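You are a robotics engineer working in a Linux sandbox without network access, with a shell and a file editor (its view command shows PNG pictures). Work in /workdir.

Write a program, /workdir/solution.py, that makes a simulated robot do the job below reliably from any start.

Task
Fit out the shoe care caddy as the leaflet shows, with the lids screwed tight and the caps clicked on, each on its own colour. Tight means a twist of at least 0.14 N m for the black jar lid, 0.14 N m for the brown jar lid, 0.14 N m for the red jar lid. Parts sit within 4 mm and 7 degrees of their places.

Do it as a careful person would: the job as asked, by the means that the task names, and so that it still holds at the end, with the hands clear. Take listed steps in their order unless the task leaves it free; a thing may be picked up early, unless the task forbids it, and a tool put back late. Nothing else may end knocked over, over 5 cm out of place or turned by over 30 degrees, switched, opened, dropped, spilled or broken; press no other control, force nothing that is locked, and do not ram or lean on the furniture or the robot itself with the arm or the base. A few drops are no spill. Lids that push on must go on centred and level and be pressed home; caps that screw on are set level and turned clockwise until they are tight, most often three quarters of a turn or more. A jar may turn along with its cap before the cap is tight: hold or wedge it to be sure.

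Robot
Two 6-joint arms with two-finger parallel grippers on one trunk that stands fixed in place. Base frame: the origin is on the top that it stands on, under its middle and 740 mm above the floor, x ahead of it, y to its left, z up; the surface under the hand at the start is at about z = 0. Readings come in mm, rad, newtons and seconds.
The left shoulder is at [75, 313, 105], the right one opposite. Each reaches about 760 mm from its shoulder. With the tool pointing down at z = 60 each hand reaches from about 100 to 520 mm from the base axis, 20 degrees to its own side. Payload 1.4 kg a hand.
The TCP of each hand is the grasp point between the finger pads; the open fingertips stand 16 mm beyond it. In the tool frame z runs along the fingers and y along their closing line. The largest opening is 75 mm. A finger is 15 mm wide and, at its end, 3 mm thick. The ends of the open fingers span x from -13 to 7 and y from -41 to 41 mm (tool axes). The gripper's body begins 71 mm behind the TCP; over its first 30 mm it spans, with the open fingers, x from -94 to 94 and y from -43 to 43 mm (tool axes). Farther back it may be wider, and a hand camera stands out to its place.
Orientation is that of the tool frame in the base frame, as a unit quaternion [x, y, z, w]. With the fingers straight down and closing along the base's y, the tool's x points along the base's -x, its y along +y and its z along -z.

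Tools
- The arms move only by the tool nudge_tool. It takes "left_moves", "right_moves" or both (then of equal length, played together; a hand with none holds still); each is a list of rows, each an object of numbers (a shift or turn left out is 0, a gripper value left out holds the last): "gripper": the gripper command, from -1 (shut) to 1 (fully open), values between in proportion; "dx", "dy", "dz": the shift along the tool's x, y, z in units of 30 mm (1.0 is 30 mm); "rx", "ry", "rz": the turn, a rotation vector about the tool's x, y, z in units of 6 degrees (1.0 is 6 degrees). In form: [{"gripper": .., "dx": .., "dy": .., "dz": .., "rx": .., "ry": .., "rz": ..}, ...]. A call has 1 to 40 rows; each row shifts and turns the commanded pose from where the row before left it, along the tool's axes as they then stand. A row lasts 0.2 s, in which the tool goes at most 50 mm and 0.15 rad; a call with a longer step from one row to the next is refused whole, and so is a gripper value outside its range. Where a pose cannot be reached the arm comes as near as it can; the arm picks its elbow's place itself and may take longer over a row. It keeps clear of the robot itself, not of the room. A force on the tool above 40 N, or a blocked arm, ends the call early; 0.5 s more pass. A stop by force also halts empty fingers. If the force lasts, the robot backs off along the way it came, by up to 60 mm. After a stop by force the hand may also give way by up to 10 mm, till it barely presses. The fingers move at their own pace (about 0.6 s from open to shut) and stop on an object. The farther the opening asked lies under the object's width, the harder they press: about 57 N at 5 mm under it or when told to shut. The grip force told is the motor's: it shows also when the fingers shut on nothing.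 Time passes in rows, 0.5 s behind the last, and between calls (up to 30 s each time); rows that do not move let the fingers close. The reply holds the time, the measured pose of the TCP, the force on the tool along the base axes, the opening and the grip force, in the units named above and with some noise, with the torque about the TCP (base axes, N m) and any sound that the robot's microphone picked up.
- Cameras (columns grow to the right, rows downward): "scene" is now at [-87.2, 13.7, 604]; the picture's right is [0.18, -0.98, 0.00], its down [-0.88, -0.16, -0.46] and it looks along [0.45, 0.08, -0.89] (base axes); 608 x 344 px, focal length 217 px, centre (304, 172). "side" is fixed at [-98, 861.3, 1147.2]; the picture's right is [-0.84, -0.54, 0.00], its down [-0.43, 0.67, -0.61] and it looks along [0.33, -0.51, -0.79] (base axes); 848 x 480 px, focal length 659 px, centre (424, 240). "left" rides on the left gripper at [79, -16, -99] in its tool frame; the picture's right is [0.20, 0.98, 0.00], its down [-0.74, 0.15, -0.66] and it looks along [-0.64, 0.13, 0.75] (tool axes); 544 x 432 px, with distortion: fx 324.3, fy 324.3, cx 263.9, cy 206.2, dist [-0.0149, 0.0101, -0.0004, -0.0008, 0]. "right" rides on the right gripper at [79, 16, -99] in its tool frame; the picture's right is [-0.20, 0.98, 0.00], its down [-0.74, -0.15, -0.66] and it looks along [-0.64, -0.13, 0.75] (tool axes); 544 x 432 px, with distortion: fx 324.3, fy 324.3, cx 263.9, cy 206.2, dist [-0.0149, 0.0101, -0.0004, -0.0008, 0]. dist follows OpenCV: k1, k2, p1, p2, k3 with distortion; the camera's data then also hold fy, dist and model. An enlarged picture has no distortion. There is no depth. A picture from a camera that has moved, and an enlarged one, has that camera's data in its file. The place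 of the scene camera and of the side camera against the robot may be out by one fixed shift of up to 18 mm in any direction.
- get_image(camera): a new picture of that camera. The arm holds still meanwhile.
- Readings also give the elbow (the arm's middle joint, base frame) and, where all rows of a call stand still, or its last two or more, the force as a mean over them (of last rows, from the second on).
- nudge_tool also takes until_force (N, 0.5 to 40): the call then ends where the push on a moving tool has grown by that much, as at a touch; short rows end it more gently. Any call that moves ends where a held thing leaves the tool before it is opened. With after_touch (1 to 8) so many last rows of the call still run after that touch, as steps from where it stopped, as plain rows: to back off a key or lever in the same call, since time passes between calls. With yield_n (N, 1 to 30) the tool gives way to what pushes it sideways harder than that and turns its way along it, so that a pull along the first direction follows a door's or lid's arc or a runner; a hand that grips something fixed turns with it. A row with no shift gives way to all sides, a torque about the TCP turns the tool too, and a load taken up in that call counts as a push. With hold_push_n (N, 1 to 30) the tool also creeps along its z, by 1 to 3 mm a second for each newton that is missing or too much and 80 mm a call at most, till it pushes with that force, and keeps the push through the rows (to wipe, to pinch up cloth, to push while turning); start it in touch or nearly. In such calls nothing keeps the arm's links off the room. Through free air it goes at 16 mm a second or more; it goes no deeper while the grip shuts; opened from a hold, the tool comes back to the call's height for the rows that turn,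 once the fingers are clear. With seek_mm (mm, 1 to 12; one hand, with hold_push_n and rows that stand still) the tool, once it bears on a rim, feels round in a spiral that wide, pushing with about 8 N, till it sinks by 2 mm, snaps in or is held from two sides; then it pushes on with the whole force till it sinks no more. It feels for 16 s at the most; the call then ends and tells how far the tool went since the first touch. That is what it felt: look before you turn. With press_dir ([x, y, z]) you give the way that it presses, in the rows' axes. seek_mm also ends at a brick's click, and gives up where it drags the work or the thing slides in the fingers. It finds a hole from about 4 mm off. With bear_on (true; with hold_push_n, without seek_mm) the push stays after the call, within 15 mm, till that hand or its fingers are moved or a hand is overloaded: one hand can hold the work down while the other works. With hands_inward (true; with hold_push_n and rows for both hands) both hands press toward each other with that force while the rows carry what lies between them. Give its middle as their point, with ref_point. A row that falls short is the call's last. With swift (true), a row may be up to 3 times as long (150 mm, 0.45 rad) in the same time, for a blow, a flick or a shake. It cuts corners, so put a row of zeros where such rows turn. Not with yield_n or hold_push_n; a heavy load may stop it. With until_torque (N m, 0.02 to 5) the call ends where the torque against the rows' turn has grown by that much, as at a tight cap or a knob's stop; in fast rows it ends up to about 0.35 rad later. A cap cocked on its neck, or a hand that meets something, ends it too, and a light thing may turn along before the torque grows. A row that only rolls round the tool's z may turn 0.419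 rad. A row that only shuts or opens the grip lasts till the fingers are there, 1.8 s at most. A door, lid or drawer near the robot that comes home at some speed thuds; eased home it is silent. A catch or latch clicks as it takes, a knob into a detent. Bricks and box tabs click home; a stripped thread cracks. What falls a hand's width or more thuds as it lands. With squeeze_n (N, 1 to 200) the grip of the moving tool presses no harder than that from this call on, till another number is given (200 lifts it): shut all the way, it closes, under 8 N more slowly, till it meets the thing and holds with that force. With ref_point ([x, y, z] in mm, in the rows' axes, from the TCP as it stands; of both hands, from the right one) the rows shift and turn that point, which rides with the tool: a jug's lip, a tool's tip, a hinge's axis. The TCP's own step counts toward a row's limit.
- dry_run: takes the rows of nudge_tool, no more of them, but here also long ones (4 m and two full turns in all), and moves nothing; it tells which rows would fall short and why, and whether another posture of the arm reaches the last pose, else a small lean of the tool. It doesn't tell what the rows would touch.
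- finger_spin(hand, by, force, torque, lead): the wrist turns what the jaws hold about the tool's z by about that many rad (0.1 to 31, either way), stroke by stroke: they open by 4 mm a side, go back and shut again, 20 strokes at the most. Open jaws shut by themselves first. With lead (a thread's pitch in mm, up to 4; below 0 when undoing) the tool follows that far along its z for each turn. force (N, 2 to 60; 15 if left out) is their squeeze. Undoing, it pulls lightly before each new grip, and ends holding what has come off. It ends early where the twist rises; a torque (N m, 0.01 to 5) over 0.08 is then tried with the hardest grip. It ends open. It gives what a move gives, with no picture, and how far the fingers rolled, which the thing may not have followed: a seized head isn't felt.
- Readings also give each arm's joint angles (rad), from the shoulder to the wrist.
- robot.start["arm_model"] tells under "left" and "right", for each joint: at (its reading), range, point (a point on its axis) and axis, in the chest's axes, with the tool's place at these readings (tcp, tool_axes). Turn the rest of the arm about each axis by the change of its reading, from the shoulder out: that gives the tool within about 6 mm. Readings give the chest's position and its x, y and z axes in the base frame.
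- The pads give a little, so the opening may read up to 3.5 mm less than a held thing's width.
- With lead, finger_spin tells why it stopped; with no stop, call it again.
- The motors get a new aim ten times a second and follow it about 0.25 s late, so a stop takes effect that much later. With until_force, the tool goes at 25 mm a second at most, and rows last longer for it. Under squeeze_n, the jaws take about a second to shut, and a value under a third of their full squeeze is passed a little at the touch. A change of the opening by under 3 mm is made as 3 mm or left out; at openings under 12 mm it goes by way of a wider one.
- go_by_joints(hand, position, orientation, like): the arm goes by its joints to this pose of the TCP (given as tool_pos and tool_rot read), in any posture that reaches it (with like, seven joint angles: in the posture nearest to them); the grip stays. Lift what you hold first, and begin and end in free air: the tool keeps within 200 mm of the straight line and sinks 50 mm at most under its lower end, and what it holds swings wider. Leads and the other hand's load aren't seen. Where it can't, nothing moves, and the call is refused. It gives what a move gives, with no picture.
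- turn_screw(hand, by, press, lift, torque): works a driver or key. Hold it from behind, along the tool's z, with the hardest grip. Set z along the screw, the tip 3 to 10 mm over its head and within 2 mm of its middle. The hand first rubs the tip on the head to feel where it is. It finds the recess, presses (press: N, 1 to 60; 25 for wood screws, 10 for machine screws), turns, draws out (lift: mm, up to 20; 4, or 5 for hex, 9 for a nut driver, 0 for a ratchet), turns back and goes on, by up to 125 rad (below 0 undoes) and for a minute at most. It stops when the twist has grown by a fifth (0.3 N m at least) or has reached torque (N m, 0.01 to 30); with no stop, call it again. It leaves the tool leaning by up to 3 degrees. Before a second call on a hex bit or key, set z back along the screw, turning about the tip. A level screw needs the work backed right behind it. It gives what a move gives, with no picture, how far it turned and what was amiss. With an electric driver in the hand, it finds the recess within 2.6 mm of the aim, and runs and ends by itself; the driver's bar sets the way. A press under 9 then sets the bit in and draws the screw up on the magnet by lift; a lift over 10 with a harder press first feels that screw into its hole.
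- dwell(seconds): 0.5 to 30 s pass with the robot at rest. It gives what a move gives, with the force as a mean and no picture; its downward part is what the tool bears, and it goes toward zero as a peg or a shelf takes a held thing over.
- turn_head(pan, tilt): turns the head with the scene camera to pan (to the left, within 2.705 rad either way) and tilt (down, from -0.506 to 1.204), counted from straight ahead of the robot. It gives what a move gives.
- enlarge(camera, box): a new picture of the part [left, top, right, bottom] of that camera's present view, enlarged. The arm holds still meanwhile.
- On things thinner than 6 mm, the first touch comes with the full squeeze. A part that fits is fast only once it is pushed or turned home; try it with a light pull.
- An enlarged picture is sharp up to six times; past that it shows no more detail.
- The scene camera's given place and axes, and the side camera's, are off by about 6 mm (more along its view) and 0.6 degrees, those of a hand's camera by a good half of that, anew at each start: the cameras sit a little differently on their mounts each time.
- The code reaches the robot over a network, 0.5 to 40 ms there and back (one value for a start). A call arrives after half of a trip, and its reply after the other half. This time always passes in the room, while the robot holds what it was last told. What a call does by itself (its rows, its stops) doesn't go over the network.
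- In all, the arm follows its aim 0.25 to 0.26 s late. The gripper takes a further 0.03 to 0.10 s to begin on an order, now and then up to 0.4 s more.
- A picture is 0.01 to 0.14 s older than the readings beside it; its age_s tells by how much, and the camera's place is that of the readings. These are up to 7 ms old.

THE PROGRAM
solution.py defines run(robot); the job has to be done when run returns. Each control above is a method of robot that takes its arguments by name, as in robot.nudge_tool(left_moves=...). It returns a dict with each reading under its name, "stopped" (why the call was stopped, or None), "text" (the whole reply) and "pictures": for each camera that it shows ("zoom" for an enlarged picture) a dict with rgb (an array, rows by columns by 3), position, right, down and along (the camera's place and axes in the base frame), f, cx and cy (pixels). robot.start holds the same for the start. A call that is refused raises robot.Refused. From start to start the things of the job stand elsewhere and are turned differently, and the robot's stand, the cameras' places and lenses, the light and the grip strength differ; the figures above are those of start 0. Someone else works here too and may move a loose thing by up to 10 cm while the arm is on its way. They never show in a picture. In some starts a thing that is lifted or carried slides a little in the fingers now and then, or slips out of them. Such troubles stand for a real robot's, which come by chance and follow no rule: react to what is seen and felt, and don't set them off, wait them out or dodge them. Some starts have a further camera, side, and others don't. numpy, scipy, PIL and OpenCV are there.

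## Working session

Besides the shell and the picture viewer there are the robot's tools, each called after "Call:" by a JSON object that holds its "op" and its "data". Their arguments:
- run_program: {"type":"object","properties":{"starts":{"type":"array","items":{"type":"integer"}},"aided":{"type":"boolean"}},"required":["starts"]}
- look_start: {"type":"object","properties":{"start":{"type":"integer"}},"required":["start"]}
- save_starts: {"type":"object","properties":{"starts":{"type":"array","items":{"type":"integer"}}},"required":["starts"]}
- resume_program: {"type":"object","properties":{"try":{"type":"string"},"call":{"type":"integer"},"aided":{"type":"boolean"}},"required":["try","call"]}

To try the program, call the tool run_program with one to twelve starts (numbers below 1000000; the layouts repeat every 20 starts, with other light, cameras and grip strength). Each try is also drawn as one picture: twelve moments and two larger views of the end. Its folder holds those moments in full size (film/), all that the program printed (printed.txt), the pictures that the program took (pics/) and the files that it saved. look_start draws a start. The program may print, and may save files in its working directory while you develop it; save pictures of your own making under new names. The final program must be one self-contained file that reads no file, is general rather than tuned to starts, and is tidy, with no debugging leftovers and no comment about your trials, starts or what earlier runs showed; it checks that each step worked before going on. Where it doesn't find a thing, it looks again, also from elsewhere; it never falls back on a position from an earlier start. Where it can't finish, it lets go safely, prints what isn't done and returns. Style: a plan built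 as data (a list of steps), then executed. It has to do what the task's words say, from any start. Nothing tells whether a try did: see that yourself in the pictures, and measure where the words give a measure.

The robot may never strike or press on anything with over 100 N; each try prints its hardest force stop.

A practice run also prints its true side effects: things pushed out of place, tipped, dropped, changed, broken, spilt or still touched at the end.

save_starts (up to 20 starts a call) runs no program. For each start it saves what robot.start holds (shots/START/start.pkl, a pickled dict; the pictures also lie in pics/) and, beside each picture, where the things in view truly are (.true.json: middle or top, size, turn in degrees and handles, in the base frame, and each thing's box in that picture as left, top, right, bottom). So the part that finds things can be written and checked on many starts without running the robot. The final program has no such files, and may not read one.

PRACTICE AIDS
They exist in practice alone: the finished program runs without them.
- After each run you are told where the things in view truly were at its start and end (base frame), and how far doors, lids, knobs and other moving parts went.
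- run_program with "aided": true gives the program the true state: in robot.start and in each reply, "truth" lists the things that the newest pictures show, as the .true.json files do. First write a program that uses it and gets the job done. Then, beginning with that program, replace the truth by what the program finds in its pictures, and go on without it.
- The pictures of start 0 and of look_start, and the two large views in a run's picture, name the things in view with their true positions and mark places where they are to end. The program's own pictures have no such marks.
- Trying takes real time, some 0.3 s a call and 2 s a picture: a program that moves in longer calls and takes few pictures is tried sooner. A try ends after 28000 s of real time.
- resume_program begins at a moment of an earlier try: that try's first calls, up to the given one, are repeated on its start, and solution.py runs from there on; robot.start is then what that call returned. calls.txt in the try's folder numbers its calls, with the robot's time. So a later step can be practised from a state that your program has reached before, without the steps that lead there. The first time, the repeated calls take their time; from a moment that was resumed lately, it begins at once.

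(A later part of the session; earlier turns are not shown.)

```bash
cd /workdir; cat dev/solid.py dev/vision.py
```

```text
from kin import *
import cv2
from scipy.ndimage import distance_transform_edt
from scipy.spatial import ConvexHull

# ------------------------------------------------------------------ solids

FAR = 1e6


class Shape:
    """A rigid shape made of convex blocks and of tubes along its z axis.

    A block is (corners, colour); a tube is (x, y, inner radius, outer radius,
    z0, z1, colour).  A colour is RGB, or a pair of them for tops and sides; NaN if unknown.
    Vague blocks take up room, but have no edges to look for.
    """

    def __init__(self, blocks=(), tubes=(), step=4.0, vague=()):
        sharp, blocks = len(blocks), [*blocks, *vague]
        self.tubes = np.array([t[:6] for t in tubes], float).reshape(-1, 6)
        self.colours = np.array([self._pair(p[-1]) for p in [*blocks, *tubes]])
        self.palette = np.unique([c for c in self.colours.reshape(-1, 3) if np.isfinite(c).all()], axis=0)
        faces, points, tangents, self.corners = [], [np.zeros((0, 3))], [np.zeros((0, 3))], []
        for corners, _ in blocks:
            corners = np.array(corners, float)
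            hull = ConvexHull(corners)
            faces.append(np.unique(hull.equations.round(4) + 0.0, axis=0))
            self.corners.append(corners)
            on = (np.abs(corners @ faces[-1][:, :3].T + faces[-1][:, 3]) < 0.05) & (len(faces) <= sharp)
            for i, j in zip(*np.nonzero(np.triu(on.astype(int) @ on.T >= 2, 1))):
                count = int(np.linalg.norm(corners[j] - corners[i]) / step + 0.6)
                share = (np.arange(count)[:, None] + 0.5) / max(count, 1)
                points.append(corners[i] + share * (corners[j] - corners[i]))
                tangents.append(np.tile(unit(corners[j] - corners[i]), (count, 1)))
        self.planes = np.tile([0, 0, 1.0, -FAR], (len(faces), max(map(len, faces), default=0), 1))
        for k, face in enumerate(faces):
            self.planes[k, :len(face)] = face
        for x, y, inner, outer, z0, z1 in self.tubes:
            self.corners.append(np.array([(x + outer * np.cos(a), y + outer * np.sin(a), z)
                                          for a in np.arange(12) * np.pi / 6 for z in (z0, z1)]))
            for radius in {inner, outer} - {0.0}:
                a = np.linspace(0, 2 * np.pi, max(20, int(2 * np.pi * radius / step)), endpoint=False)
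                for z in (z0, z1):
                    points.append(np.c_[x + radius * np.cos(a), y + radius * np.sin(a), z + 0 * a])
                    tangents.append(np.c_[-np.sin(a), np.cos(a), 0 * a])
        self.points, self.tangents, self.step = np.vstack(points), np.vstack(tangents), step
        every = np.vstack(self.corners)
        self.low, self.high = every.min(0), every.max(0)
        self.middle = (self.low + self.high) / 2
        self.radius = np.linalg.norm(self.high - self.low) / 2

    @staticmethod
    def _pair(colour):
        colour = np.array(colour, float)
        return colour if colour.ndim == 2 else np.array([colour, 0.8 * colour])

    def edges(self, eye):
        """Points and tangents of the creases, and of the outline seen from eye."""
        points, tangents = [self.points], [self.tangents]
        for x, y, _, outer, z0, z1 in self.tubes:
            away = np.hypot(eye[0] - x, eye[1] - y)
            count = int((z1 - z0) / self.step + 0.5)
            if away > outer and count:
                z = z0 + (np.arange(count) + 0.5) / count * (z1 - z0)
                for sign in (-1, 1):
                    a = np.arctan2(eye[1] - y, eye[0] - x) + sign * np.arccos(outer / away)
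                    points.append(np.c_[x + outer * np.cos(a) + 0 * z, y + outer * np.sin(a) + 0 * z, z])
                    tangents.append(np.tile(UP, (count, 1)))
        return np.vstack(points), np.vstack(tangents)

    def cast(self, eye, rays):
        """For each ray: the distance to the first hit, the normal there and the piece hit."""
        depths, normals = [], []
        with np.errstate(divide="ignore", invalid="ignore"):
            if len(self.planes):
                rate = np.einsum("ki,mpi->kmp", rays, self.planes[..., :3])
                t = -(self.planes[..., :3] @ eye + self.planes[..., 3]) / (rate + 1e-12)
                entries = np.where(rate < -1e-12, t, -FAR)
                first = entries.max(2)
                hit = (first < np.where(rate >= -1e-12, t, FAR).min(2)) & (first > 0)
                depths.append(np.where(hit, first, FAR))
                normals.append(self.planes[np.arange(len(self.planes)), entries.argmax(2), :3])
            if len(self.tubes):
                x, y, inner, outer, z0, z1 = self.tubes.T
                ox, oy = eye[0] - x, eye[1] - y
                dx, dy, dz = rays.T[:, :, None]
                a, b = dx * dx + dy * dy, dx * ox + dy * oy
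                best = np.full(b.shape, FAR)
                normal = np.zeros(b.shape + (3,))
                for radius, sign in ((outer, -1), (inner, 1)):
                    t = (-b + sign * np.sqrt(b * b - a * (ox * ox + oy * oy - radius ** 2))) / a
                    z = eye[2] + t * dz
                    hit = (t > 0) & (t < best) & (z >= z0) & (z <= z1) & (radius > 0)
                    best[hit] = t[hit]
                    normal[hit] = -sign * unit(np.stack([ox + t * dx, oy + t * dy, 0 * t], -1)[hit])
                t = (np.where(dz < 0, z1, z0) - eye[2]) / dz
                off = np.hypot(ox + t * dx, oy + t * dy)
                hit = (t > 0) & (t < best) & (off >= inner) & (off <= outer)
                best[hit] = t[hit]
                normal[hit] = (-np.sign(dz) + 0 * t)[hit][:, None] * UP
                depths.append(best)
                normals.append(normal)
        depths, normals = np.hstack(depths), np.hstack(normals)
        piece, row = depths.argmin(1), np.arange(len(rays))
        return depths[row, piece], normals[row, piece], piece

    def distance(self, points):
        """A lower bound of the distance from each point to the shape (below 0: inside)."""
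        best = np.full(len(points), FAR)
        if len(self.planes):
            out = np.einsum("ki,mpi->kmp", points, self.planes[..., :3]) + self.planes[..., 3]
            best = out.max(2).min(1)
        if len(self.tubes):
            x, y, inner, outer, z0, z1 = self.tubes.T
            off = np.hypot(points[:, :1] - x, points[:, 1:2] - y)
            across = np.maximum(off - outer, np.where(inner > 0, inner - off, -FAR))
            along = np.maximum(z0 - points[:, 2:], points[:, 2:] - z1)
            out = np.where((across > 0) & (along > 0), np.hypot(across, along), np.maximum(across, along))
            best = np.minimum(best, out.min(1))
        return best


def box(x0, x1, y0, y1, z0, z1):
    return np.array([(x, y, z) for x in (x0, x1) for y in (y0, y1) for z in (z0, z1)], float)


def plate(outline, thickness):
    """Corners of an upright plate with this convex outline in x and z."""
    return [(x, y, z) for x, z in outline for y in (-thickness / 2, thickness / 2)]


TABLE_COLOUR = np.array([180.0, 138.0, 90.0])


def trace(bodies, eye, rays, flat=False):
    """Distance, expected colour and body number (-1: the table) along each ray.
    With flat, each face has either the colour of a top or that of a side."""
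    depth = np.where(rays[:, 2] < -0.02, eye[2] / np.maximum(-rays[:, 2], 0.02), FAR / 2)
    colour = np.tile(TABLE_COLOUR, (len(rays), 1))
    owner = np.full(len(rays), -1)
    for number, (shape, frame) in enumerate(bodies):
        to = apply(frame, shape.middle) - eye
        near = np.nonzero(to @ to - np.maximum(rays @ to, 0) ** 2 < shape.radius ** 2)[0]
        if not len(near):
            continue
        t, normal, piece = shape.cast(apply(inv(frame), eye), rays[near] @ frame[:3, :3])
        first = t < depth[near]
        rows, lit = near[first], np.clip(normal[first] @ frame[2, :3], 0, 1)[:, None]
        depth[rows], owner[rows], lit = t[first], number, lit.round() if flat else lit
        colour[rows] = lit * shape.colours[piece[first], 0] + (1 - lit) * shape.colours[piece[first], 1]
    return depth, colour, owner
from solid import *

# ------------------------------------------------------------------ vision


class View:
    """A picture without distortion, with the pose of its camera."""

    def __init__(self, picture, frame=None):
        rgb = np.ascontiguousarray(picture["rgb"])
        self.f, self.centre = picture["f"], np.array([picture["cx"], picture["cy"]]) - 0.5
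        if picture.get("dist") is not None:
            lens = np.array([[self.f, 0, self.centre[0]], [0, self.f, self.centre[1]], [0, 0, 1]])
            maps = cv2.initUndistortRectifyMap(lens, np.array(picture["dist"], float), None, lens,
                                               rgb.shape[1::-1], cv2.CV_32FC1)
            rgb = cv2.remap(rgb, *maps, cv2.INTER_CUBIC, borderMode=cv2.BORDER_REPLICATE)
        self.rgb, self.size = rgb, np.array(rgb.shape[1::-1])
        self.soft = cv2.GaussianBlur(rgb.astype(np.float32), (0, 0), 0.7)
        self.told = pose(picture["position"], Rotation.from_matrix(
            np.array([picture["right"], picture["down"], picture["along"]]).T).as_matrix())
        self.frame = self.told if frame is None else frame

    def project(self, points):
        local = apply(inv(self.frame), points)
        return self.centre + self.f * local[..., :2] / np.maximum(local[..., 2:], 1.0)

    def rays(self, pixels):
        flat = (np.asarray(pixels, float) - self.centre) / self.f
        return unit(np.concatenate([flat, np.ones_like(flat[..., :1])], -1)) @ self.frame[:3, :3].T

    def on_level(self, pixels, z):
        rays = self.rays(pixels)
        return self.frame[:3, 3] + rays * (z - self.frame[2, 3]) / rays[..., 2:]

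    def inside(self, pixels, margin=3):
        return ((pixels >= margin) & (pixels <= self.size - 1 - margin)).all(-1)

    def sample(self, pixels, image=None):
        flat = np.asarray(pixels, np.float32).reshape(-1, 2)
        padded = np.zeros(((len(flat) // 1024 + 1) * 1024, 2), np.float32)
        padded[:len(flat)] = flat
        out = cv2.remap(self.soft if image is None else image, padded.reshape(-1, 1024, 2), None,
                        cv2.INTER_LINEAR, borderMode=cv2.BORDER_REPLICATE)
        return out.reshape(len(padded), -1)[:len(flat)].reshape(np.shape(pixels)[:-1] + (3,))


def expected_edges(view, shape, frame, others):
    """The edges of a body that the view should show: points and tangents in the
    body's frame, and the colours to their left and right."""
    eye = view.frame[:3, 3]
    points, tangents = shape.edges(apply(inv(frame), eye))
    world = apply(frame, points)
    pixels = view.project(world)
    along = view.project(world + tangents @ frame[:3, :3].T) - pixels
    reach = np.linalg.norm(world - eye, axis=1)
    sine = np.linalg.norm(along, axis=1) * reach / view.f
    keep = view.inside(pixels) & (sine > 0.2)
    points, tangents, pixels, reach, sine = points[keep], tangents[keep], pixels[keep], reach[keep], sine[keep]
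    normal = unit(along[keep]) @ [[0, 1], [-1, 0]]
    count = len(points)
    depth, colour, owner = trace([(shape, frame), *others], eye,
                                 view.rays(np.vstack([pixels - 0.3 * normal, pixels + 0.3 * normal])))
    depth, colour, owner = depth.reshape(2, count), colour.reshape(2, count, 3), owner.reshape(2, count)
    grazing = (tangents[:, 2] == 1) & (len(shape.tubes) > 0)
    slop = 2.0 + np.sqrt(reach / view.f) * np.where(grazing, 4.0 / sine, 1.6)
    keep = ((owner == 0) & (np.abs(depth - reach) < slop + 3)).any(0) & (depth > reach - slop).all(0)
    keep &= np.linalg.norm(tone(colour[1]) - tone(colour[0]), axis=1) > 0.11
    return points[keep], tangents[keep], colour[0, keep], colour[1, keep]


def tone(colours):
    """Colours on a scale in which a change of hue counts more than one of light."""
    logs = np.log(colours + 25.0)
    return (logs - 0.5 * logs.mean(-1, keepdims=True)).astype(np.float32)


def agreement(change, expected):
    """Near 1 where a change of tone runs as expected, 0 where it doesn't."""
    along = np.maximum(np.einsum("...i,...i->...", change, unit(expected).astype(np.float32)), 0)
    return along ** 3 / (np.einsum("...i,...i->...", change, change) + 1e-8) ** 1.5


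def edge_strength(view, pixels, normal, left, right, reach):
    """How much each edge looks as expected at offsets from -reach to reach across it,
    in grey levels and as a quality from 0 to 1."""
    offsets = np.arange(-reach - 1, reach + 1.01, 0.5)
    line = pixels[:, None] + offsets[:, None] * normal[:, None]
    side = normal[:, None] @ [[0, 1.2], [-1.2, 0]]
    profile = (view.sample(line) + view.sample(line + side) + view.sample(line - side)) / 3
    tones, expected = tone(profile), tone(right) - tone(left)
    change = tones[:, 4:] - tones[:, :-4]
    gate = agreement(change, expected[:, None]) * view.inside(line[:, 2:-2], 1)
    quality = np.tanh(gate * np.linalg.norm(change, axis=-1) / faintest(expected)[:, None])
    return offsets[2:-2], np.linalg.norm(profile[:, 4:] - profile[:, :-4], axis=-1) * gate, quality


def faintest(expected):
    """The change of tone at which an edge begins to count fully."""
    return 0.025 + 0.22 * np.linalg.norm(expected, axis=-1)


def nudged(frame, twist):
    """The frame shifted and turned by a twist given in its own axes."""
    return frame @ pose(twist[:3], expm(twist[3:]))


def twist_of(frame, other):
    step = inv(frame) @ other
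    return np.r_[step[:3, 3], logm(step)]


def adjoint(frame):
    """Turns a twist in a frame's own axes into the same motion in its parent's axes."""
    out = np.kron(np.eye(2), frame[:3, :3])
    out[:3, 3:] = np.cross(frame[:3, 3], frame[:3, :3].T).T
    return out


def edge_geometry(view, frame, points, tangents):
    """Pixels and normals of edge points, and how they move with the body's twist."""
    relative = inv(view.frame) @ frame
    local = apply(relative, points)
    depth = np.maximum(local[:, 2:], 1.0)
    pixels = view.centre + view.f * local[:, :2] / depth
    ahead = tangents @ relative[:3, :3].T
    normal = unit(ahead[:, :2] - local[:, :2] / depth * ahead[:, 2:]) @ [[0, 1], [-1, 0]]
    push = view.f / depth * np.c_[normal, -(normal * local[:, :2] / depth).sum(1)] @ relative[:3, :3]
    return pixels, normal, np.c_[push, np.cross(points, push)]


def find_edges(view, frame, edges, reach):
    """Offset (px) from each expected edge to the best match near it, with its quality."""
    points, tangents, left, right = edges
    pixels, normal, jacobian = edge_geometry(view, frame, points, tangents)
    offsets, match, quality = edge_strength(view, pixels, normal, left, right, reach)
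    peak = np.zeros(match.shape, bool)
    peak[:, 1:-1] = (match[:, 1:-1] >= match[:, :-2]) & (match[:, 1:-1] > match[:, 2:])
    quality = quality * peak
    best = np.clip((quality * np.exp(-0.7 * (offsets / reach) ** 2)).argmax(1), 1, len(offsets) - 2)
    row = np.arange(len(points))
    a, b, c = match[row, best - 1], match[row, best], match[row, best + 1]
    found = offsets[best] + 0.25 * np.clip((a - c) / np.minimum(a - 2 * b + c, -1e-6), -1, 1)
    return found, np.where(quality[row, best] > 0.25, quality[row, best], 0.0), jacobian


def align(view, shape, frame, others, spread, reaches=(6, 4, 3, 2, 2), prior=None):
    """Fit a body's pose to its edges.  spread is the covariance of the prior twist.
    Gives the pose, the information that the picture holds on it, the share of
    the expected edges that were found and their number."""
    prior = frame if prior is None else prior
    stiffness = np.linalg.inv(spread)
    information, share, edges, moved = np.zeros((6, 6)), 0.0, None, FAR
    for reach in reaches:
        if moved > 1.5:
            edges, moved = expected_edges(view, shape, frame, others), 0.0
        if len(edges[0]) < 8:
            return frame, np.zeros((6, 6)), 0.0, 0
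        found, quality, jacobian = find_edges(view, frame, edges, reach)
        offset, step = twist_of(frame, prior), np.zeros(6)
        for scale in (0.6 * reach, 0.4 * reach, 0.25 * reach, 0.25 * reach):
            weight = quality / (1 + ((found - jacobian @ step) / scale) ** 2) ** 2
            weight /= (0.4 + 0.15 * reach) ** 2
            information = jacobian.T @ (weight[:, None] * jacobian)
            step = np.linalg.solve(information + stiffness, jacobian.T @ (weight * found) + stiffness @ offset)
        frame = nudged(frame, step)
        moved += np.abs(jacobian @ step).mean()
        share = float(np.mean((quality > 0) & (np.abs(found - jacobian @ step) < 1.2)))
    return frame, information, share, len(edges[0])


def slide(view, frame, edges, spread, count):
    """The best few poses from a coarse scan that shifts and bends the body's image."""
    points, tangents, left, right = (e[::max(1, len(edges[0]) // 200)] for e in edges)
    pixels = view.project(apply(frame, points))
    flow = np.stack([view.project(apply(nudged(frame, 1e-3 * e), points)) - pixels for e in np.eye(6)], -1) * 1e3
    motion = flow.mean(0)
    cover = motion @ spread @ motion.T + np.eye(2)
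    gain = spread @ motion.T @ np.linalg.inv(cover)
    root = np.linalg.cholesky(spread - gain @ motion @ spread + 1e-12 * np.eye(6))
    _, sizes, ways = np.linalg.svd((flow - motion).reshape(-1, 6) @ root / np.sqrt(len(points)), full_matrices=False)
    turns = min(3, int(sizes[0] / 2.5))
    radius = min(3.0 * np.sqrt(np.linalg.eigvalsh(cover)[-1]), 100.0)
    pitch = max(1.5, radius / 18)
    line = np.arange(-int(radius / pitch) - 1, int(radius / pitch) + 2) * pitch
    shifts = np.stack(np.meshgrid(line, line), -1)
    cost = 0.004 * np.einsum("abi,ij,abj->ab", shifts, np.linalg.inv(cover), shifts)
    image, expected = tone(cv2.GaussianBlur(view.soft, (0, 0), 0.45 * pitch)), tone(right) - tone(left)
    found = []
    for sigmas in np.linspace(-2.2, 2.2, 2 * turns + 1) * (turns > 0):
        bent = nudged(frame, sigmas * root @ ways[0])
        pixels, normal, _ = edge_geometry(view, bent, points, tangents)
        spots = (pixels + shifts[:, :, None]).astype(np.float32)
        half = (0.8 * pitch * normal).astype(np.float32)
        change = view.sample(spots + half, image) - view.sample(spots - half, image)
        match = agreement(change, expected) * np.sqrt(np.einsum("abki,abki->abk", change, change))
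        score = np.tanh(match / faintest(expected)).mean(-1) - cost - 0.004 * sigmas ** 2
        found += [(score[a, b], bent, shifts[a, b])
                  for a, b in np.argwhere(score >= cv2.dilate(score, np.ones((3, 3))))]
    found.sort(key=lambda entry: -entry[0])
    return [nudged(bent, gain @ shift) for _, bent, shift in found[:count]]


def shake(view, frame, edges, spread, reach):
    """The pose nearby that puts most expected edges on real ones, by random search."""
    points, tangents, left, right = (e[::max(1, len(edges[0]) // 400)] for e in edges)
    pixels, normal, jacobian = edge_geometry(view, frame, points, tangents)
    offsets, _, match = edge_strength(view, pixels, normal, left, right, reach)
    match = match.astype(np.float32)
    stiffness = np.linalg.inv(spread)
    cover = np.linalg.inv(stiffness + jacobian.T @ jacobian / len(points) / (0.25 * reach) ** 2)
    mean, random = np.zeros(6), np.random.default_rng(0)
    for blur in (3.0, 2.5, 2.0, 1.5, 1.0, 1.0):
        table = np.pad(cv2.GaussianBlur(match, (15, 1), blur), ((0, 0), (1, 1)))
        twists = mean + random.standard_normal((400, 6)) @ np.linalg.cholesky(cover).T
        column = np.clip(np.rint((twists @ jacobian.T - offsets[0]) * 2) + 1, 0, len(offsets) + 1)
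        score = table[np.arange(len(points)), column.astype(int)].mean(1)
        score -= 0.002 * np.einsum("ki,ij,kj->k", twists, stiffness, twists)
        best = twists[np.argsort(-score)[:30]]
        mean, cover = best.mean(0), 0.75 * np.cov(best.T) + 0.2 * cover
    return nudged(frame, mean)


def search(view, shape, frame, others, spread, tries=3):
    """Like align, for a body that may be far from where it is expected."""
    edges = expected_edges(view, shape, frame, others)
    best = frame, np.zeros((6, 6)), 0.0, 0
    if len(edges[0]) < 8:
        return best
    for start in slide(view, frame, edges, spread, tries):
        start = shake(view, start, edges, spread, 12)
        result = align(view, shape, start, others, spread, (5, 4, 3, 2, 2), frame)
        if result[2] > best[2]:
            best = result
        if best[2] > 0.8:
            break
    return best


def likeness(colours, colour):
    """Near 1 where a colour could be the given one in more or less light, or more vivid."""
    expected = np.log(np.asarray(colour, np.float32) + 25.0)
    ratio, tint = np.log(colours + 25.0) - expected, expected - expected.mean(-1, keepdims=True)
    shade = ratio.mean(-1, keepdims=True)
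    vivid = np.clip((ratio * tint).sum(-1, keepdims=True) / ((tint * tint).sum(-1, keepdims=True) + 1e-6), 0, 0.3)
    return np.exp(-0.5 * (shade[..., 0] / 0.42) ** 2 - 0.5 * ((ratio - shade - vivid * tint) ** 2).sum(-1) / 0.17 ** 2)


def balance(view, bodies):
    """Take the camera's exposure and colour cast out of the view."""
    pixels = np.random.default_rng(0).uniform(0, 1, (500, 2)) * view.size
    expected = trace(bodies, view.frame[:3, 3], view.rays(pixels))[1]
    seen, gain = view.sample(pixels), np.ones(3)
    for _ in range(2):
        good = likeness(seen * gain, expected) > 0.15
        if good.sum() > 40:
            gain = np.clip(np.median((expected[good] + 5) / (seen[good] + 5), axis=0), 0.65, 1.7)
    view.soft = view.soft * gain.astype(np.float32)


def surface(view, shape, frame, others, count):
    """Points that the body covers in the view and points just beside it, each
    with the body's colour there and a mark (1 on it, -1 beside it)."""
    eye = view.frame[:3, 3]
    corners = view.project(apply(frame, np.vstack(shape.corners)))
    hull = cv2.contourArea(cv2.convexHull(corners.astype(np.float32)))
    pitch = np.sqrt(min(hull, 4 * view.size.prod()) / count) + 0.1
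    low = np.maximum(corners.min(0), -view.size) - 2 * pitch
    high = np.minimum(corners.max(0), 2 * view.size) + 2 * pitch
    grid = np.stack(np.meshgrid(np.arange(low[0], high[0], pitch), np.arange(low[1], high[1], pitch)), -1)
    rays = view.rays(grid.reshape(-1, 2))
    depth, colour, owner = trace([(shape, frame), *others], eye, rays, flat=True)
    on = (owner == 0).reshape(grid.shape[:2])
    if not on.any():
        return np.zeros((0, 3)), np.zeros((0, 3)), np.zeros(0)
    away, nearest = distance_transform_edt(~on, return_indices=True)
    source = np.ravel_multi_index(nearest, on.shape).ravel()
    keep = (away.ravel() < 1.5) & (depth > depth[source] - 12) & np.isfinite(colour[source, 0])
    points = apply(inv(frame), eye + rays * depth[source, None])
    return points[keep], colour[source][keep], np.where(on.ravel(), 1, -1)[keep]


def silhouette(view, shape, frame):
    mask = np.zeros(view.size[::-1], np.uint8)
    for corners in shape.corners:
        if apply(inv(view.frame) @ frame, corners)[:, 2].min() > 5:
            cv2.fillConvexPoly(mask, cv2.convexHull(np.rint(view.project(apply(frame, corners))).astype(np.int32)), 1)
    return mask > 0


def scan(view, shape, frames, rivals, radius, pitch, count=6):
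    """Slide a body over the table from each of the given poses, as far as radius, and
    give the poses in which its colours fit best.  Rivals are bodies already known."""
    line = np.arange(-int(radius / pitch), int(radius / pitch) + 1) * pitch
    shifts = np.stack(np.meshgrid(line, line, [0.0]), -1).reshape(-1, 3)
    palette = shape.palette
    maps = np.array([likeness(view.soft, colour) for colour in palette], np.float32)
    for rival, frame in rivals:
        alike = ~(likeness(rival.colours.reshape(-1, 1, 3), palette) < 0.4).all(0)
        if alike.any():
            maps[alike] *= np.where(silhouette(view, rival, frame), 0.3, 1).astype(np.float32)
    maps = np.pad([maps, np.maximum(maps - likeness(view.soft, TABLE_COLOUR), 0)], ((0, 0), (0, 0), (1, 1), (1, 1)),
                  constant_values=0.25)
    moves = (shifts @ view.frame[:3, :3]).astype(np.float32)
    found = []
    for frame in frames:
        points, colours, marks = surface(view, shape, frame, [], 130)
        if (marks > 0).sum() < 8 or (marks < 0).sum() < 4:
            continue
        which = np.abs(colours[:, None] - palette).sum(-1).argmin(1)
        local = apply(inv(view.frame) @ frame, points).astype(np.float32)

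        def fit(rows, picks):
            moved = local[picks] + moves[rows, None]
            pixels = view.centre + 1.5 + view.f * moved[..., :2] / np.maximum(moved[..., 2:], 1.0)
            u, v = np.clip(pixels, 0, view.size + 1).astype(int).transpose(2, 0, 1)
            return maps[(marks[picks] < 0) * 1, which[picks], v, u].mean(1)

        on, beside = np.nonzero(marks > 0)[0], np.nonzero(marks < 0)[0]
        score = fit(slice(None), on[::len(on) // 8])
        rows = np.nonzero(score > max(0.15, 0.4 * score.max()))[0]
        score = np.zeros(len(shifts), np.float32)
        groups = [on[which[on] == colour] for colour in np.unique(which[on])]
        score[rows] = np.exp(sum(len(group) / len(on) * np.log(fit(rows, group) + 0.02) for group in groups))
        score[rows] *= 1 - 0.9 * fit(rows, beside)
        peaks = (score >= cv2.dilate(score.reshape(len(line), -1), np.ones((5, 5))).ravel()) & (score > 0.08)
        found += [(float(score[k]), shifted(frame, shifts[k])) for k in np.nonzero(peaks)[0]]
    return [frame for _, frame in sorted(found, key=lambda entry: -entry[0])[:count]]


def colour_fit(view, shape, frame, others):
    """How well a body's colours are found on it and not beside it (0 to 1)."""
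    points, colours, marks = surface(view, shape, frame, others, 300)
    pixels = view.project(apply(frame, points))
    seen, inside = view.sample(pixels), view.inside(pixels)
    fit = likeness(seen, colours)
    on, beside = fit[inside & (marks > 0)], np.maximum(fit - likeness(seen, TABLE_COLOUR), 0)[inside & (marks < 0)]
    if len(on) < 4 or len(beside) < 4:
        return 0.0
    return float(np.sqrt(on).mean() * (1 - 0.7 * beside.mean()))
```

```bash
cd /workdir; cat dev/models.py dev/belief.py dev/parts.py
```

```text
from vision import *
from dataclasses import dataclass, replace
from functools import lru_cache

# ------------------------------------------------------------------ models
# Sizes in mm.  Each thing's frame is at the middle of its underside.

PAINT = {"red": ((198, 48, 55), (142, 26, 27)), "brown": ((166, 89, 42), (130, 64, 27)),
         "black": ((48, 45, 48), (30, 25, 25)), "white": ((228, 218, 212), (212, 202, 192)),
         "blue": ((47, 86, 149), (29, 64, 123))}
WALNUT, WALNUT_FLOOR = ((130, 82, 58), (78, 42, 26)), ((80, 46, 31), (80, 46, 31))
BEECH, BRISTLE = ((232, 210, 158), (182, 141, 88)), ((231, 211, 159), (168, 134, 94))
BRASS, AMBER = ((220, 185, 80), (62, 28, 6)), ((225, 182, 85), (218, 150, 30))
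FELT, SPONGE = ((122, 115, 117), (90, 85, 87)), ((98, 89, 81), (80, 73, 68))
HOLDER, CHOCK = ((205, 155, 95), (145, 98, 55)), ((140, 86, 44), (95, 55, 26))
TUB, PAPER = ((228, 218, 205), (205, 194, 182)), ((228, 218, 210), (228, 218, 210))
DARK = ((50, 46, 46), (50, 46, 46))
ANY = (np.nan,) * 3
BOTH = (-1, 1)
FLOOR, RIM, MAT_TOP = 6.0, 50.0, 8.0


def socket(x, y, z0, z1, colour):
    """The four walls of a slot for the shoe horn."""
    return ([(box(x - 15.9, x + 15.9, y + s * 4.3, y + s * 6.65, z0, z1), colour) for s in BOTH]
            + [(box(x + s * 13.5, x + s * 15.9, y - 4.3, y + 4.3, z0, z1), colour) for s in BOTH])


def caddy_shape():
    x, y = 142.3, 87.3
    blocks = [(box(-x, x, -y, y, 0, FLOOR), WALNUT_FLOOR), *socket(20, 49, FLOOR, 36.3, WALNUT)]
    for s in BOTH:
        blocks += [(box(-150, 150, s * y, s * 95, 0, RIM), WALNUT), (box(s * x, s * 150, -y, y, 0, RIM), WALNUT)]
        for t in BOTH:
            blocks.append((box(s * x, s * (x - 5), t * 3.5, t * 8, FLOOR, 48.7), WALNUT))
            blocks += [(box(u * 47.5 + t * 3.5, u * 47.5 + t * 7.8, s * y, s * (y - 5), FLOOR, 48.7), WALNUT)
                       for u in BOTH]
    tubes = [(x, -45, 25.6, 29.8, FLOOR, 17.6, WALNUT) for x in (-95, 0, 95)]
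    tubes += [(x, 49, 8.2, 12.2, FLOOR, 37.6, BRASS) for x in (-117, -22, 73)]
    tubes += [(x, 49, 15.5, 19.4, FLOOR, 25.6, WALNUT) for x in (-76, 114)]
    return Shape(blocks, tubes, step=3)


def rack_shape():
    blocks = [(box(-145, 145, -215, 24.5, 0, MAT_TOP), FELT), *socket(100, -177, MAT_TOP, 36.3, HOLDER)]
    blocks += [(box(s * 64.4, s * 80, y + t * 3.5, y + t * 8.1, MAT_TOP, 21.6), CHOCK)
               for s in BOTH for t in BOTH for y in (0, -55, -110)]
    return Shape(blocks, [(x, -177, 9.9, 12.2, MAT_TOP, 38.2, HOLDER) for x in (35, -35, -105)])


def mat_shape():
    return Shape([(box(-120.5, 120.5, -120, 120, 0, MAT_TOP), FELT)], step=5)


def tub_shape(a, b, height, cloth_height, cloth):
    levels = ((7, 0), (0, height))
    walls = [[(t * (a - c), s * (b - c - w), z) for t in BOTH for c, z in levels for w in (0, 6)] for s in BOTH]
    walls += [[(s * (a - c - w), t * (b - c - 6), z) for t in BOTH for c, z in levels for w in (0, 6)] for s in BOTH]
    heap = box(35 - a, a - 35, 20 - b, b - 20, 0, cloth_height)
    return Shape([(wall, TUB) for wall in walls], step=5,
                 vague=[(heap, (cloth, cloth)), (box(7 - a, a - 7, 7 - b, b - 7, 0, 4), (TUB[1], TUB[1]))])


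def leaflet_shape():
    foot, rest = ([(0.553 * z + d, y, z) for z in span for y in (-212, 212) for d in (0, 4)]
                  for span in ((0, 60), (60, 266)))
    return Shape([(foot, PAPER)], step=5, vague=[(rest, ANY)])


def divider_shape():
    blocks = [box(-86, -3.7, -3, 3, 0, 42), box(3.7, 86, -3, 3, 0, 42), box(-3.7, 3.7, -3, 3, 0, 21)]
    return Shape([(block, BEECH) for block in blocks], step=3)


def mirrored(outline):
    return [(s * x, z) for x, z in outline for s in BOTH]


def panel_shape():
    blocks = [box(-43.9, 43.9, -3, 3, 0, 42), plate(mirrored([(111, 42), (92.5, 70)]), 6),
              plate(mirrored([(75.2, 96), (62, 116)]), 6)]
    for s in BOTH:
        blocks += [box(s * 51.1, s * 141, -3, 3, 0, 42), box(s * 43.9, s * 51.1, -3, 3, 21.5, 42),
                   plate([(s * 43, 70), (s * 43, 96), (s * 75.2, 96), (s * 92.5, 70)], 6)]
    return Shape([(block, BEECH) for block in blocks])


def horn_shape():
    outlines = [(11, 0), (11, 40)], [(11, 40), (17.7, 92), (15, 105), (7, 112)]
    return Shape([(plate(mirrored(outline), 4), AMBER) for outline in outlines], step=2.5)


def turned(*sections):
    return Shape(tubes=[(0, 0, *section) for section in sections], step=2.5)


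def dauber_shape(paint):
    return turned((0, 7.65, 0, 82, paint), (0, 12, 82, 94, paint), (0, 12.2, 94, 103, BRISTLE),
                  (0, 13.1, 103, 112, BRISTLE))


def jar_shape(paint):
    return turned((0, 22, 0, 1.2, ANY), (0, 25, 1.2, 8, paint), (0, 25, 8, 28, ANY), (0, 25, 28, 33.5, (paint[1], paint[1])),
                  (19.3, 21.9, 33.5, 46, PAINT["white"]), (0, 19.3, 33.5, 46, paint))


def lid_shape(paint):
    return turned((23, 26.2, 0, 12.5, paint), (0, 26.2, 12.5, 14.5, paint))


def bottle_shape(paint):
    paint = (paint[1], paint[1])
    return turned((0, 15, 1.2, 37, paint), (0, 15, 37, 56, ANY), (0, 15, 56, 73, paint),
                  (0, 11.6, 73, 85.5, paint), (0, 9.8, 85.5, 93, SPONGE), (0, 12, 0, 1.2, ANY))


def cap_shape(paint):
    return turned((12, 14.9, 0, 22, paint), (0, 14.9, 22, 24, paint))


# A finger's sections from the tip back: z, x from, x to, inner face, outer face.
FINGER = np.array([(15.6, -5.5, 6.0, 0.0, 3.2), (-6.4, -27.7, 5.4, 1.2, 7.0), (-28.4, -46.8, 4.9, 2.5, 16.1),
                   (-48.4, -70.0, 4.3, 3.6, 25.0), (-62.4, -90.0, 3.9, 4.3, 25.0)])


@lru_cache(maxsize=None)
def gripper_shape(opening):
    blocks = [([(x, s * (opening / 2 + y), z) for z, *span in FINGER[k:k + 2] for x in span[:2] for y in span[2:]], DARK)
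              for k in range(len(FINGER) - 1) for s in BOTH]
    body = [(box(-92, 4, -66, 66, -90, -57), DARK), (box(-76, -12, -32, 32, -200, -90), DARK)]
    return Shape(blocks, step=2.5, vague=body)


LINKS = [Shape(vague=[(box(-45, 45, -48, 48, -40, length + 40), ANY)]) for length in (UPPER, FORE, WRIST)]
from models import *
from scipy.linalg import block_diag

# ------------------------------------------------------------------ belief
# The arms' readings, the cameras' places and the things' poses are all a little
# wrong.  One extended Kalman filter corrects them together from the pictures.


def spread_of(shift, turn):
    """Covariance of a twist from its standard deviations in mm and degrees."""
    return np.diag(np.square(np.r_[np.broadcast_to(shift, 3), deg(np.broadcast_to(turn, 3))]))


class Belief:
    def __init__(self):
        self.cover, self.members = np.zeros((0, 0)), []

    def enrol(self, member, cover):
        member.slot = slice(len(self.cover), len(self.cover) + len(cover))
        self.cover = block_diag(self.cover, cover)
        self.members.append(member)

    def redefine(self, slot, jacobian, noise):
        """The error in slot becomes a linear function of all errors, plus noise."""
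        rows = jacobian @ self.cover
        self.cover[slot, :], self.cover[:, slot] = rows, rows.T
        self.cover[slot, slot] = rows @ jacobian.T + noise

    def relative(self, viewer, thing):
        """The thing's pose seen from the viewer, with the Jacobian and covariance of its twist."""
        (eye, eye_jacobian), (frame, jacobian) = viewer.where(), thing.where()
        jacobian = jacobian - adjoint(inv(frame) @ eye) @ eye_jacobian
        return inv(eye) @ frame, jacobian, jacobian @ self.cover @ jacobian.T + spread_of(0.02, 0.005)

    def absorb(self, camera, thing, fitted, information, trust=1.0):
        """Take in a pose that was fitted with the present belief as its prior."""
        expected, _, spread = self.relative(camera, thing)
        pull = trust * np.linalg.solve(spread, twist_of(expected, fitted))
        weight, total = trust * information, np.zeros(len(self.cover))
        for _ in range(3):
            expected, jacobian, spread = self.relative(camera, thing)
            gain = self.cover @ jacobian.T @ np.linalg.inv(np.eye(6) + weight @ spread)
            step = gain @ (weight @ (twist_of(expected, fitted) + jacobian @ total) + pull) - total
            for member in self.members:
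                member.correct(step[member.slot])
            total += step
        self.cover -= gain @ weight @ jacobian @ self.cover
        self.cover = (self.cover + self.cover.T) / 2


class Node:
    """An uncertain pose, in the room or riding on a parent."""

    def __init__(self, belief, local, spread, parent=None):
        self.belief, self.local, self.parent = belief, local, parent
        belief.enrol(self, spread)

    @property
    def frame(self):
        return self.local if self.parent is None else self.parent.frame @ self.local

    def where(self):
        """The pose in the room, and how its twist depends on all errors."""
        jacobian = np.zeros((6, len(self.belief.cover)))
        jacobian[:, self.slot] = np.eye(6)
        if self.parent is None:
            return self.local, jacobian
        base, base_jacobian = self.parent.where()
        return base @ self.local, jacobian + adjoint(inv(self.local)) @ base_jacobian

    def correct(self, step):
        self.local = nudged(self.local, step)

    def loosen(self, spread):
        self.belief.cover[self.slot, self.slot] += spread

    def put(self, local, spread, parent=None):
        """Forget the pose and begin anew."""
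        self.local, self.parent = local, parent
        self.belief.redefine(self.slot, np.zeros((6, len(self.belief.cover))), spread)

    def ride(self, parent, spread):
        """Keep the present pose, but go with another parent (None: the room) from now on."""
        local, jacobian = self.where() if parent is None else self.belief.relative(parent, self)[:2]
        self.belief.redefine(self.slot, jacobian, spread)
        self.local, self.parent = local, parent


class Thing(Node):
    def __init__(self, belief, name, shape):
        super().__init__(belief, np.eye(4), np.zeros((6, 6)))
        self.name, self.shape, self.known = name, shape, False


class Arm:
    """An arm's readings, and a model of how far they are from the truth: an offset
    of each joint, the sag of three joints, and a rest that changes as it moves."""

    REST = spread_of(0.7, 0.15)
    MOUNT = {"left": (-0.59897, -0.48817, 1.30398), "right": (-0.51452, -0.63244, 1.6899)}

    def __init__(self, belief, hand):
        self.belief, self.hand = belief, hand
        self.errors, self.q, self.reading, self.opening, self.load = np.zeros(15), None, None, 75.0, None
        belief.enrol(self, block_diag(np.diag(deg([3, 3, 3, 3, 3, 4.5, 0.5, 0.5, 0.5]) ** 2), self.REST))
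        mount = pose([79.1, -16.4 * SIDE[hand], -98.9], expm(self.MOUNT[hand]))
        self.camera = Node(belief, mount, spread_of([2.5, 2.5, 4.5], 0.3), self)

    def read(self, reply):
        hand, before = self.hand, self.q
        self.reading = pose(reply[hand + "_tool_pos"], Rotation.from_quat(reply[hand + "_tool_rot"]).as_matrix())
        self.opening, self.force = reply[hand + "_grip_width"], np.array(reply[hand + "_force"])
        self.moment = np.array(reply[hand + "_moment"])
        self.q = inverse(hand, self.reading)
        if self.q is None:
            self.q = joints_of(hand, reply[hand + "_joint angles"])
        moved = 0.0 if before is None else np.linalg.norm(self.q - before)
        if moved > 0.003:
            keep, rest = 0.985 * np.exp(-moved / 1.2), slice(self.slot.start + 9, self.slot.stop)
            jacobian = keep * np.eye(len(self.belief.cover))[rest]
            self.belief.redefine(rest, jacobian, (1 - keep ** 2) * self.REST)
            self.errors[9:] *= keep

    def bends(self, q):
        """How the true joint angles depend on the offsets and sags."""
        upper, fore, hand = np.sin(q[1]), np.sin(q[1] + q[2] - FORE_BEND), np.sin(q[1] + q[2] + q[3])
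        levers = [upper + 0.7 * fore + 0.2 * hand, fore + 0.3 * hand, hand]
        return np.c_[np.eye(6), np.eye(6)[:, 1:4] * levers]

    def actual(self, q):
        return q + self.bends(q) @ self.errors[:9]

    def tool_at(self, q):
        return nudged(forward(self.hand, self.actual(q)), self.errors[9:])

    def joints_for(self, tool):
        """The readings at which the tool truly has this pose, or None."""
        actual = inverse(self.hand, nudged(tool, -self.errors[9:]))
        if actual is None:
            return None
        return actual - self.bends(actual - self.errors[:6]) @ self.errors[:9]

    @property
    def frame(self):
        return self.tool_at(self.q)

    def where(self):
        frame = self.frame
        _, points, spins = chain(self.hand, self.actual(self.q))
        by_joint = np.vstack([(np.cross(spins, frame[:3, 3] - points) @ frame[:3, :3]).T, (spins @ frame[:3, :3]).T])
        jacobian = np.zeros((6, len(self.belief.cover)))
        jacobian[:, self.slot] = np.c_[by_joint @ self.bends(self.q), np.eye(6)]
        return frame, jacobian

    def correct(self, step):
        self.errors += step

    @property
    def shape(self):
        return gripper_shape(round(self.opening * 2) / 2)

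    def links(self):
        """Rough bodies for the upper arm, the forearm and the wrist."""
        _, points, spins = chain(self.hand, self.actual(self.q))
        ways = unit(np.diff(points[1:5], axis=0))
        return [(shape, pose(point, np.array([np.cross(spins[1], way), spins[1], way]).T))
                for shape, point, way in zip(LINKS, points[1:], ways)]
from belief import *

# ------------------------------------------------------------------- parts

PAD = np.array([-2.0, 0.0, 8.0])  # the middle of the finger pads, in the tool's frame


@dataclass(frozen=True)
class Kind:
    build: object  # makes the shape
    width: float  # between the fingers
    spots: tuple  # (x, z) where the pads may take it, the best first
    depth: float  # how far it goes into or onto its seat
    squeeze: float = 200.0
    round: bool = True


DIVIDER = Kind(divider_shape, 6.0, ((15, 29), (-15, 29), (45, 29), (-45, 29)), 44.0, round=False)
PANEL = Kind(panel_shape, 6.0, ((0, 104), (62, 84), (-62, 84), (85, 58), (-85, 58)), 44.0, round=False)
HORN = Kind(horn_shape, 4.0, ((0, 90),), 30.3, round=False)
JAR = Kind(jar_shape, 50.0, ((0, 27),), 11.6)
LID = Kind(lid_shape, 52.4, ((0, 10.5), (0, 12.5)), 11.0)
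BOTTLE = Kind(bottle_shape, 30.0, ((0, 60), (0, 45)), 19.6)
CAP = Kind(cap_shape, 29.8, ((0, 14), (0, 17)), 19.0)
DAUBER = Kind(dauber_shape, 25.0, ((0, 96),), 31.6)


@dataclass(frozen=True)
class Step:
    """One line of the leaflet: a part, what it goes on, and where on that."""
    name: str
    kind: Kind
    colour: str
    base: str
    seat: tuple  # x, y, z and turn (degrees) in the base's frame
    action: str = "insert"
    racked: tuple = None  # x and y of its holder on the rack


PLAN = [
    Step("first divider", DIVIDER, None, "caddy", (-47.5, 0, FLOOR, 90), racked=(0, -55)),
    Step("second divider", DIVIDER, None, "caddy", (47.5, 0, FLOOR, 90), racked=(0, -110)),
    Step("handle panel", PANEL, None, "caddy", (0, 0, FLOOR, 0), racked=(0, 0)),
    Step("black jar", JAR, "black", "caddy", (-95, -45, FLOOR, 0)),
    Step("brown jar", JAR, "brown", "caddy", (0, -45, FLOOR, 0)),
    Step("red jar", JAR, "red", "caddy", (95, -45, FLOOR, 0)),
    Step("black lid", LID, "black", "black jar", (0, 0, 35, 0), "screw"),
    Step("brown lid", LID, "brown", "brown jar", (0, 0, 35, 0), "screw"),
    Step("red lid", LID, "red", "red jar", (0, 0, 35, 0), "screw"),
    Step("white bottle", BOTTLE, "white", "caddy", (-76, 49, FLOOR, 0)),
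    Step("blue bottle", BOTTLE, "blue", "caddy", (114, 49, FLOOR, 0)),
    Step("white cap", CAP, "white", "white bottle", (0, 0, 74, 0), "click"),
    Step("blue cap", CAP, "blue", "blue bottle", (0, 0, 74, 0), "click"),
    Step("black dauber", DAUBER, "black", "caddy", (-117, 49, FLOOR, 0), racked=(-35, -177)),
    Step("brown dauber", DAUBER, "brown", "caddy", (-22, 49, FLOOR, 0), racked=(35, -177)),
    Step("red dauber", DAUBER, "red", "caddy", (73, 49, FLOOR, 0), racked=(-105, -177)),
    Step("shoe horn", HORN, None, "caddy", (20, 49, FLOOR, 0), racked=(100, -177)),
]


class Part(Thing):
    def __init__(self, belief, step):
        kind = step.kind
        super().__init__(belief, step.name, kind.build(PAINT[step.colour]) if step.colour else kind.build())
        self.step, self.kind, self.done = step, kind, False
        self.seat = pose(step.seat[:3], rot("z", deg(step.seat[3])))
        sides = np.vstack([self.shape.edges(np.array(eye))[0] for eye in ((FAR, 0, 0), (0, FAR, 0))])
        self.skin = sides[np.unique((sides // 7).astype(int), axis=0, return_index=True)[1]]

    def spread(self, shift, turn):
        """As spread_of; a round part's turn about its own axis is of no interest."""
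        return spread_of(shift, np.broadcast_to(turn, 3) * [1, 1, 0.01 if self.kind.round else 1])

    def resting(self, xy, axes, level):
        """The pose with these axes whose middle is over xy and that touches the level."""
        lowest = (np.vstack(self.shape.corners) @ axes[2]).min()
        return pose([*(xy - (axes @ self.shape.middle)[:2]), level - lowest], axes)

    def attitudes(self):
        """The ways it can stand or lie on a flat top, the likeliest first."""
        turns = [rot("z", a) for a in np.arange(0, 2 * np.pi, deg(15))]
        lying = [turn @ rot("x", np.pi / 2) for turn in turns]
        if not self.kind.round:
            return [turns[:12], lying]
        return [[np.eye(3)], lying, [rot("x", np.pi)]]
```

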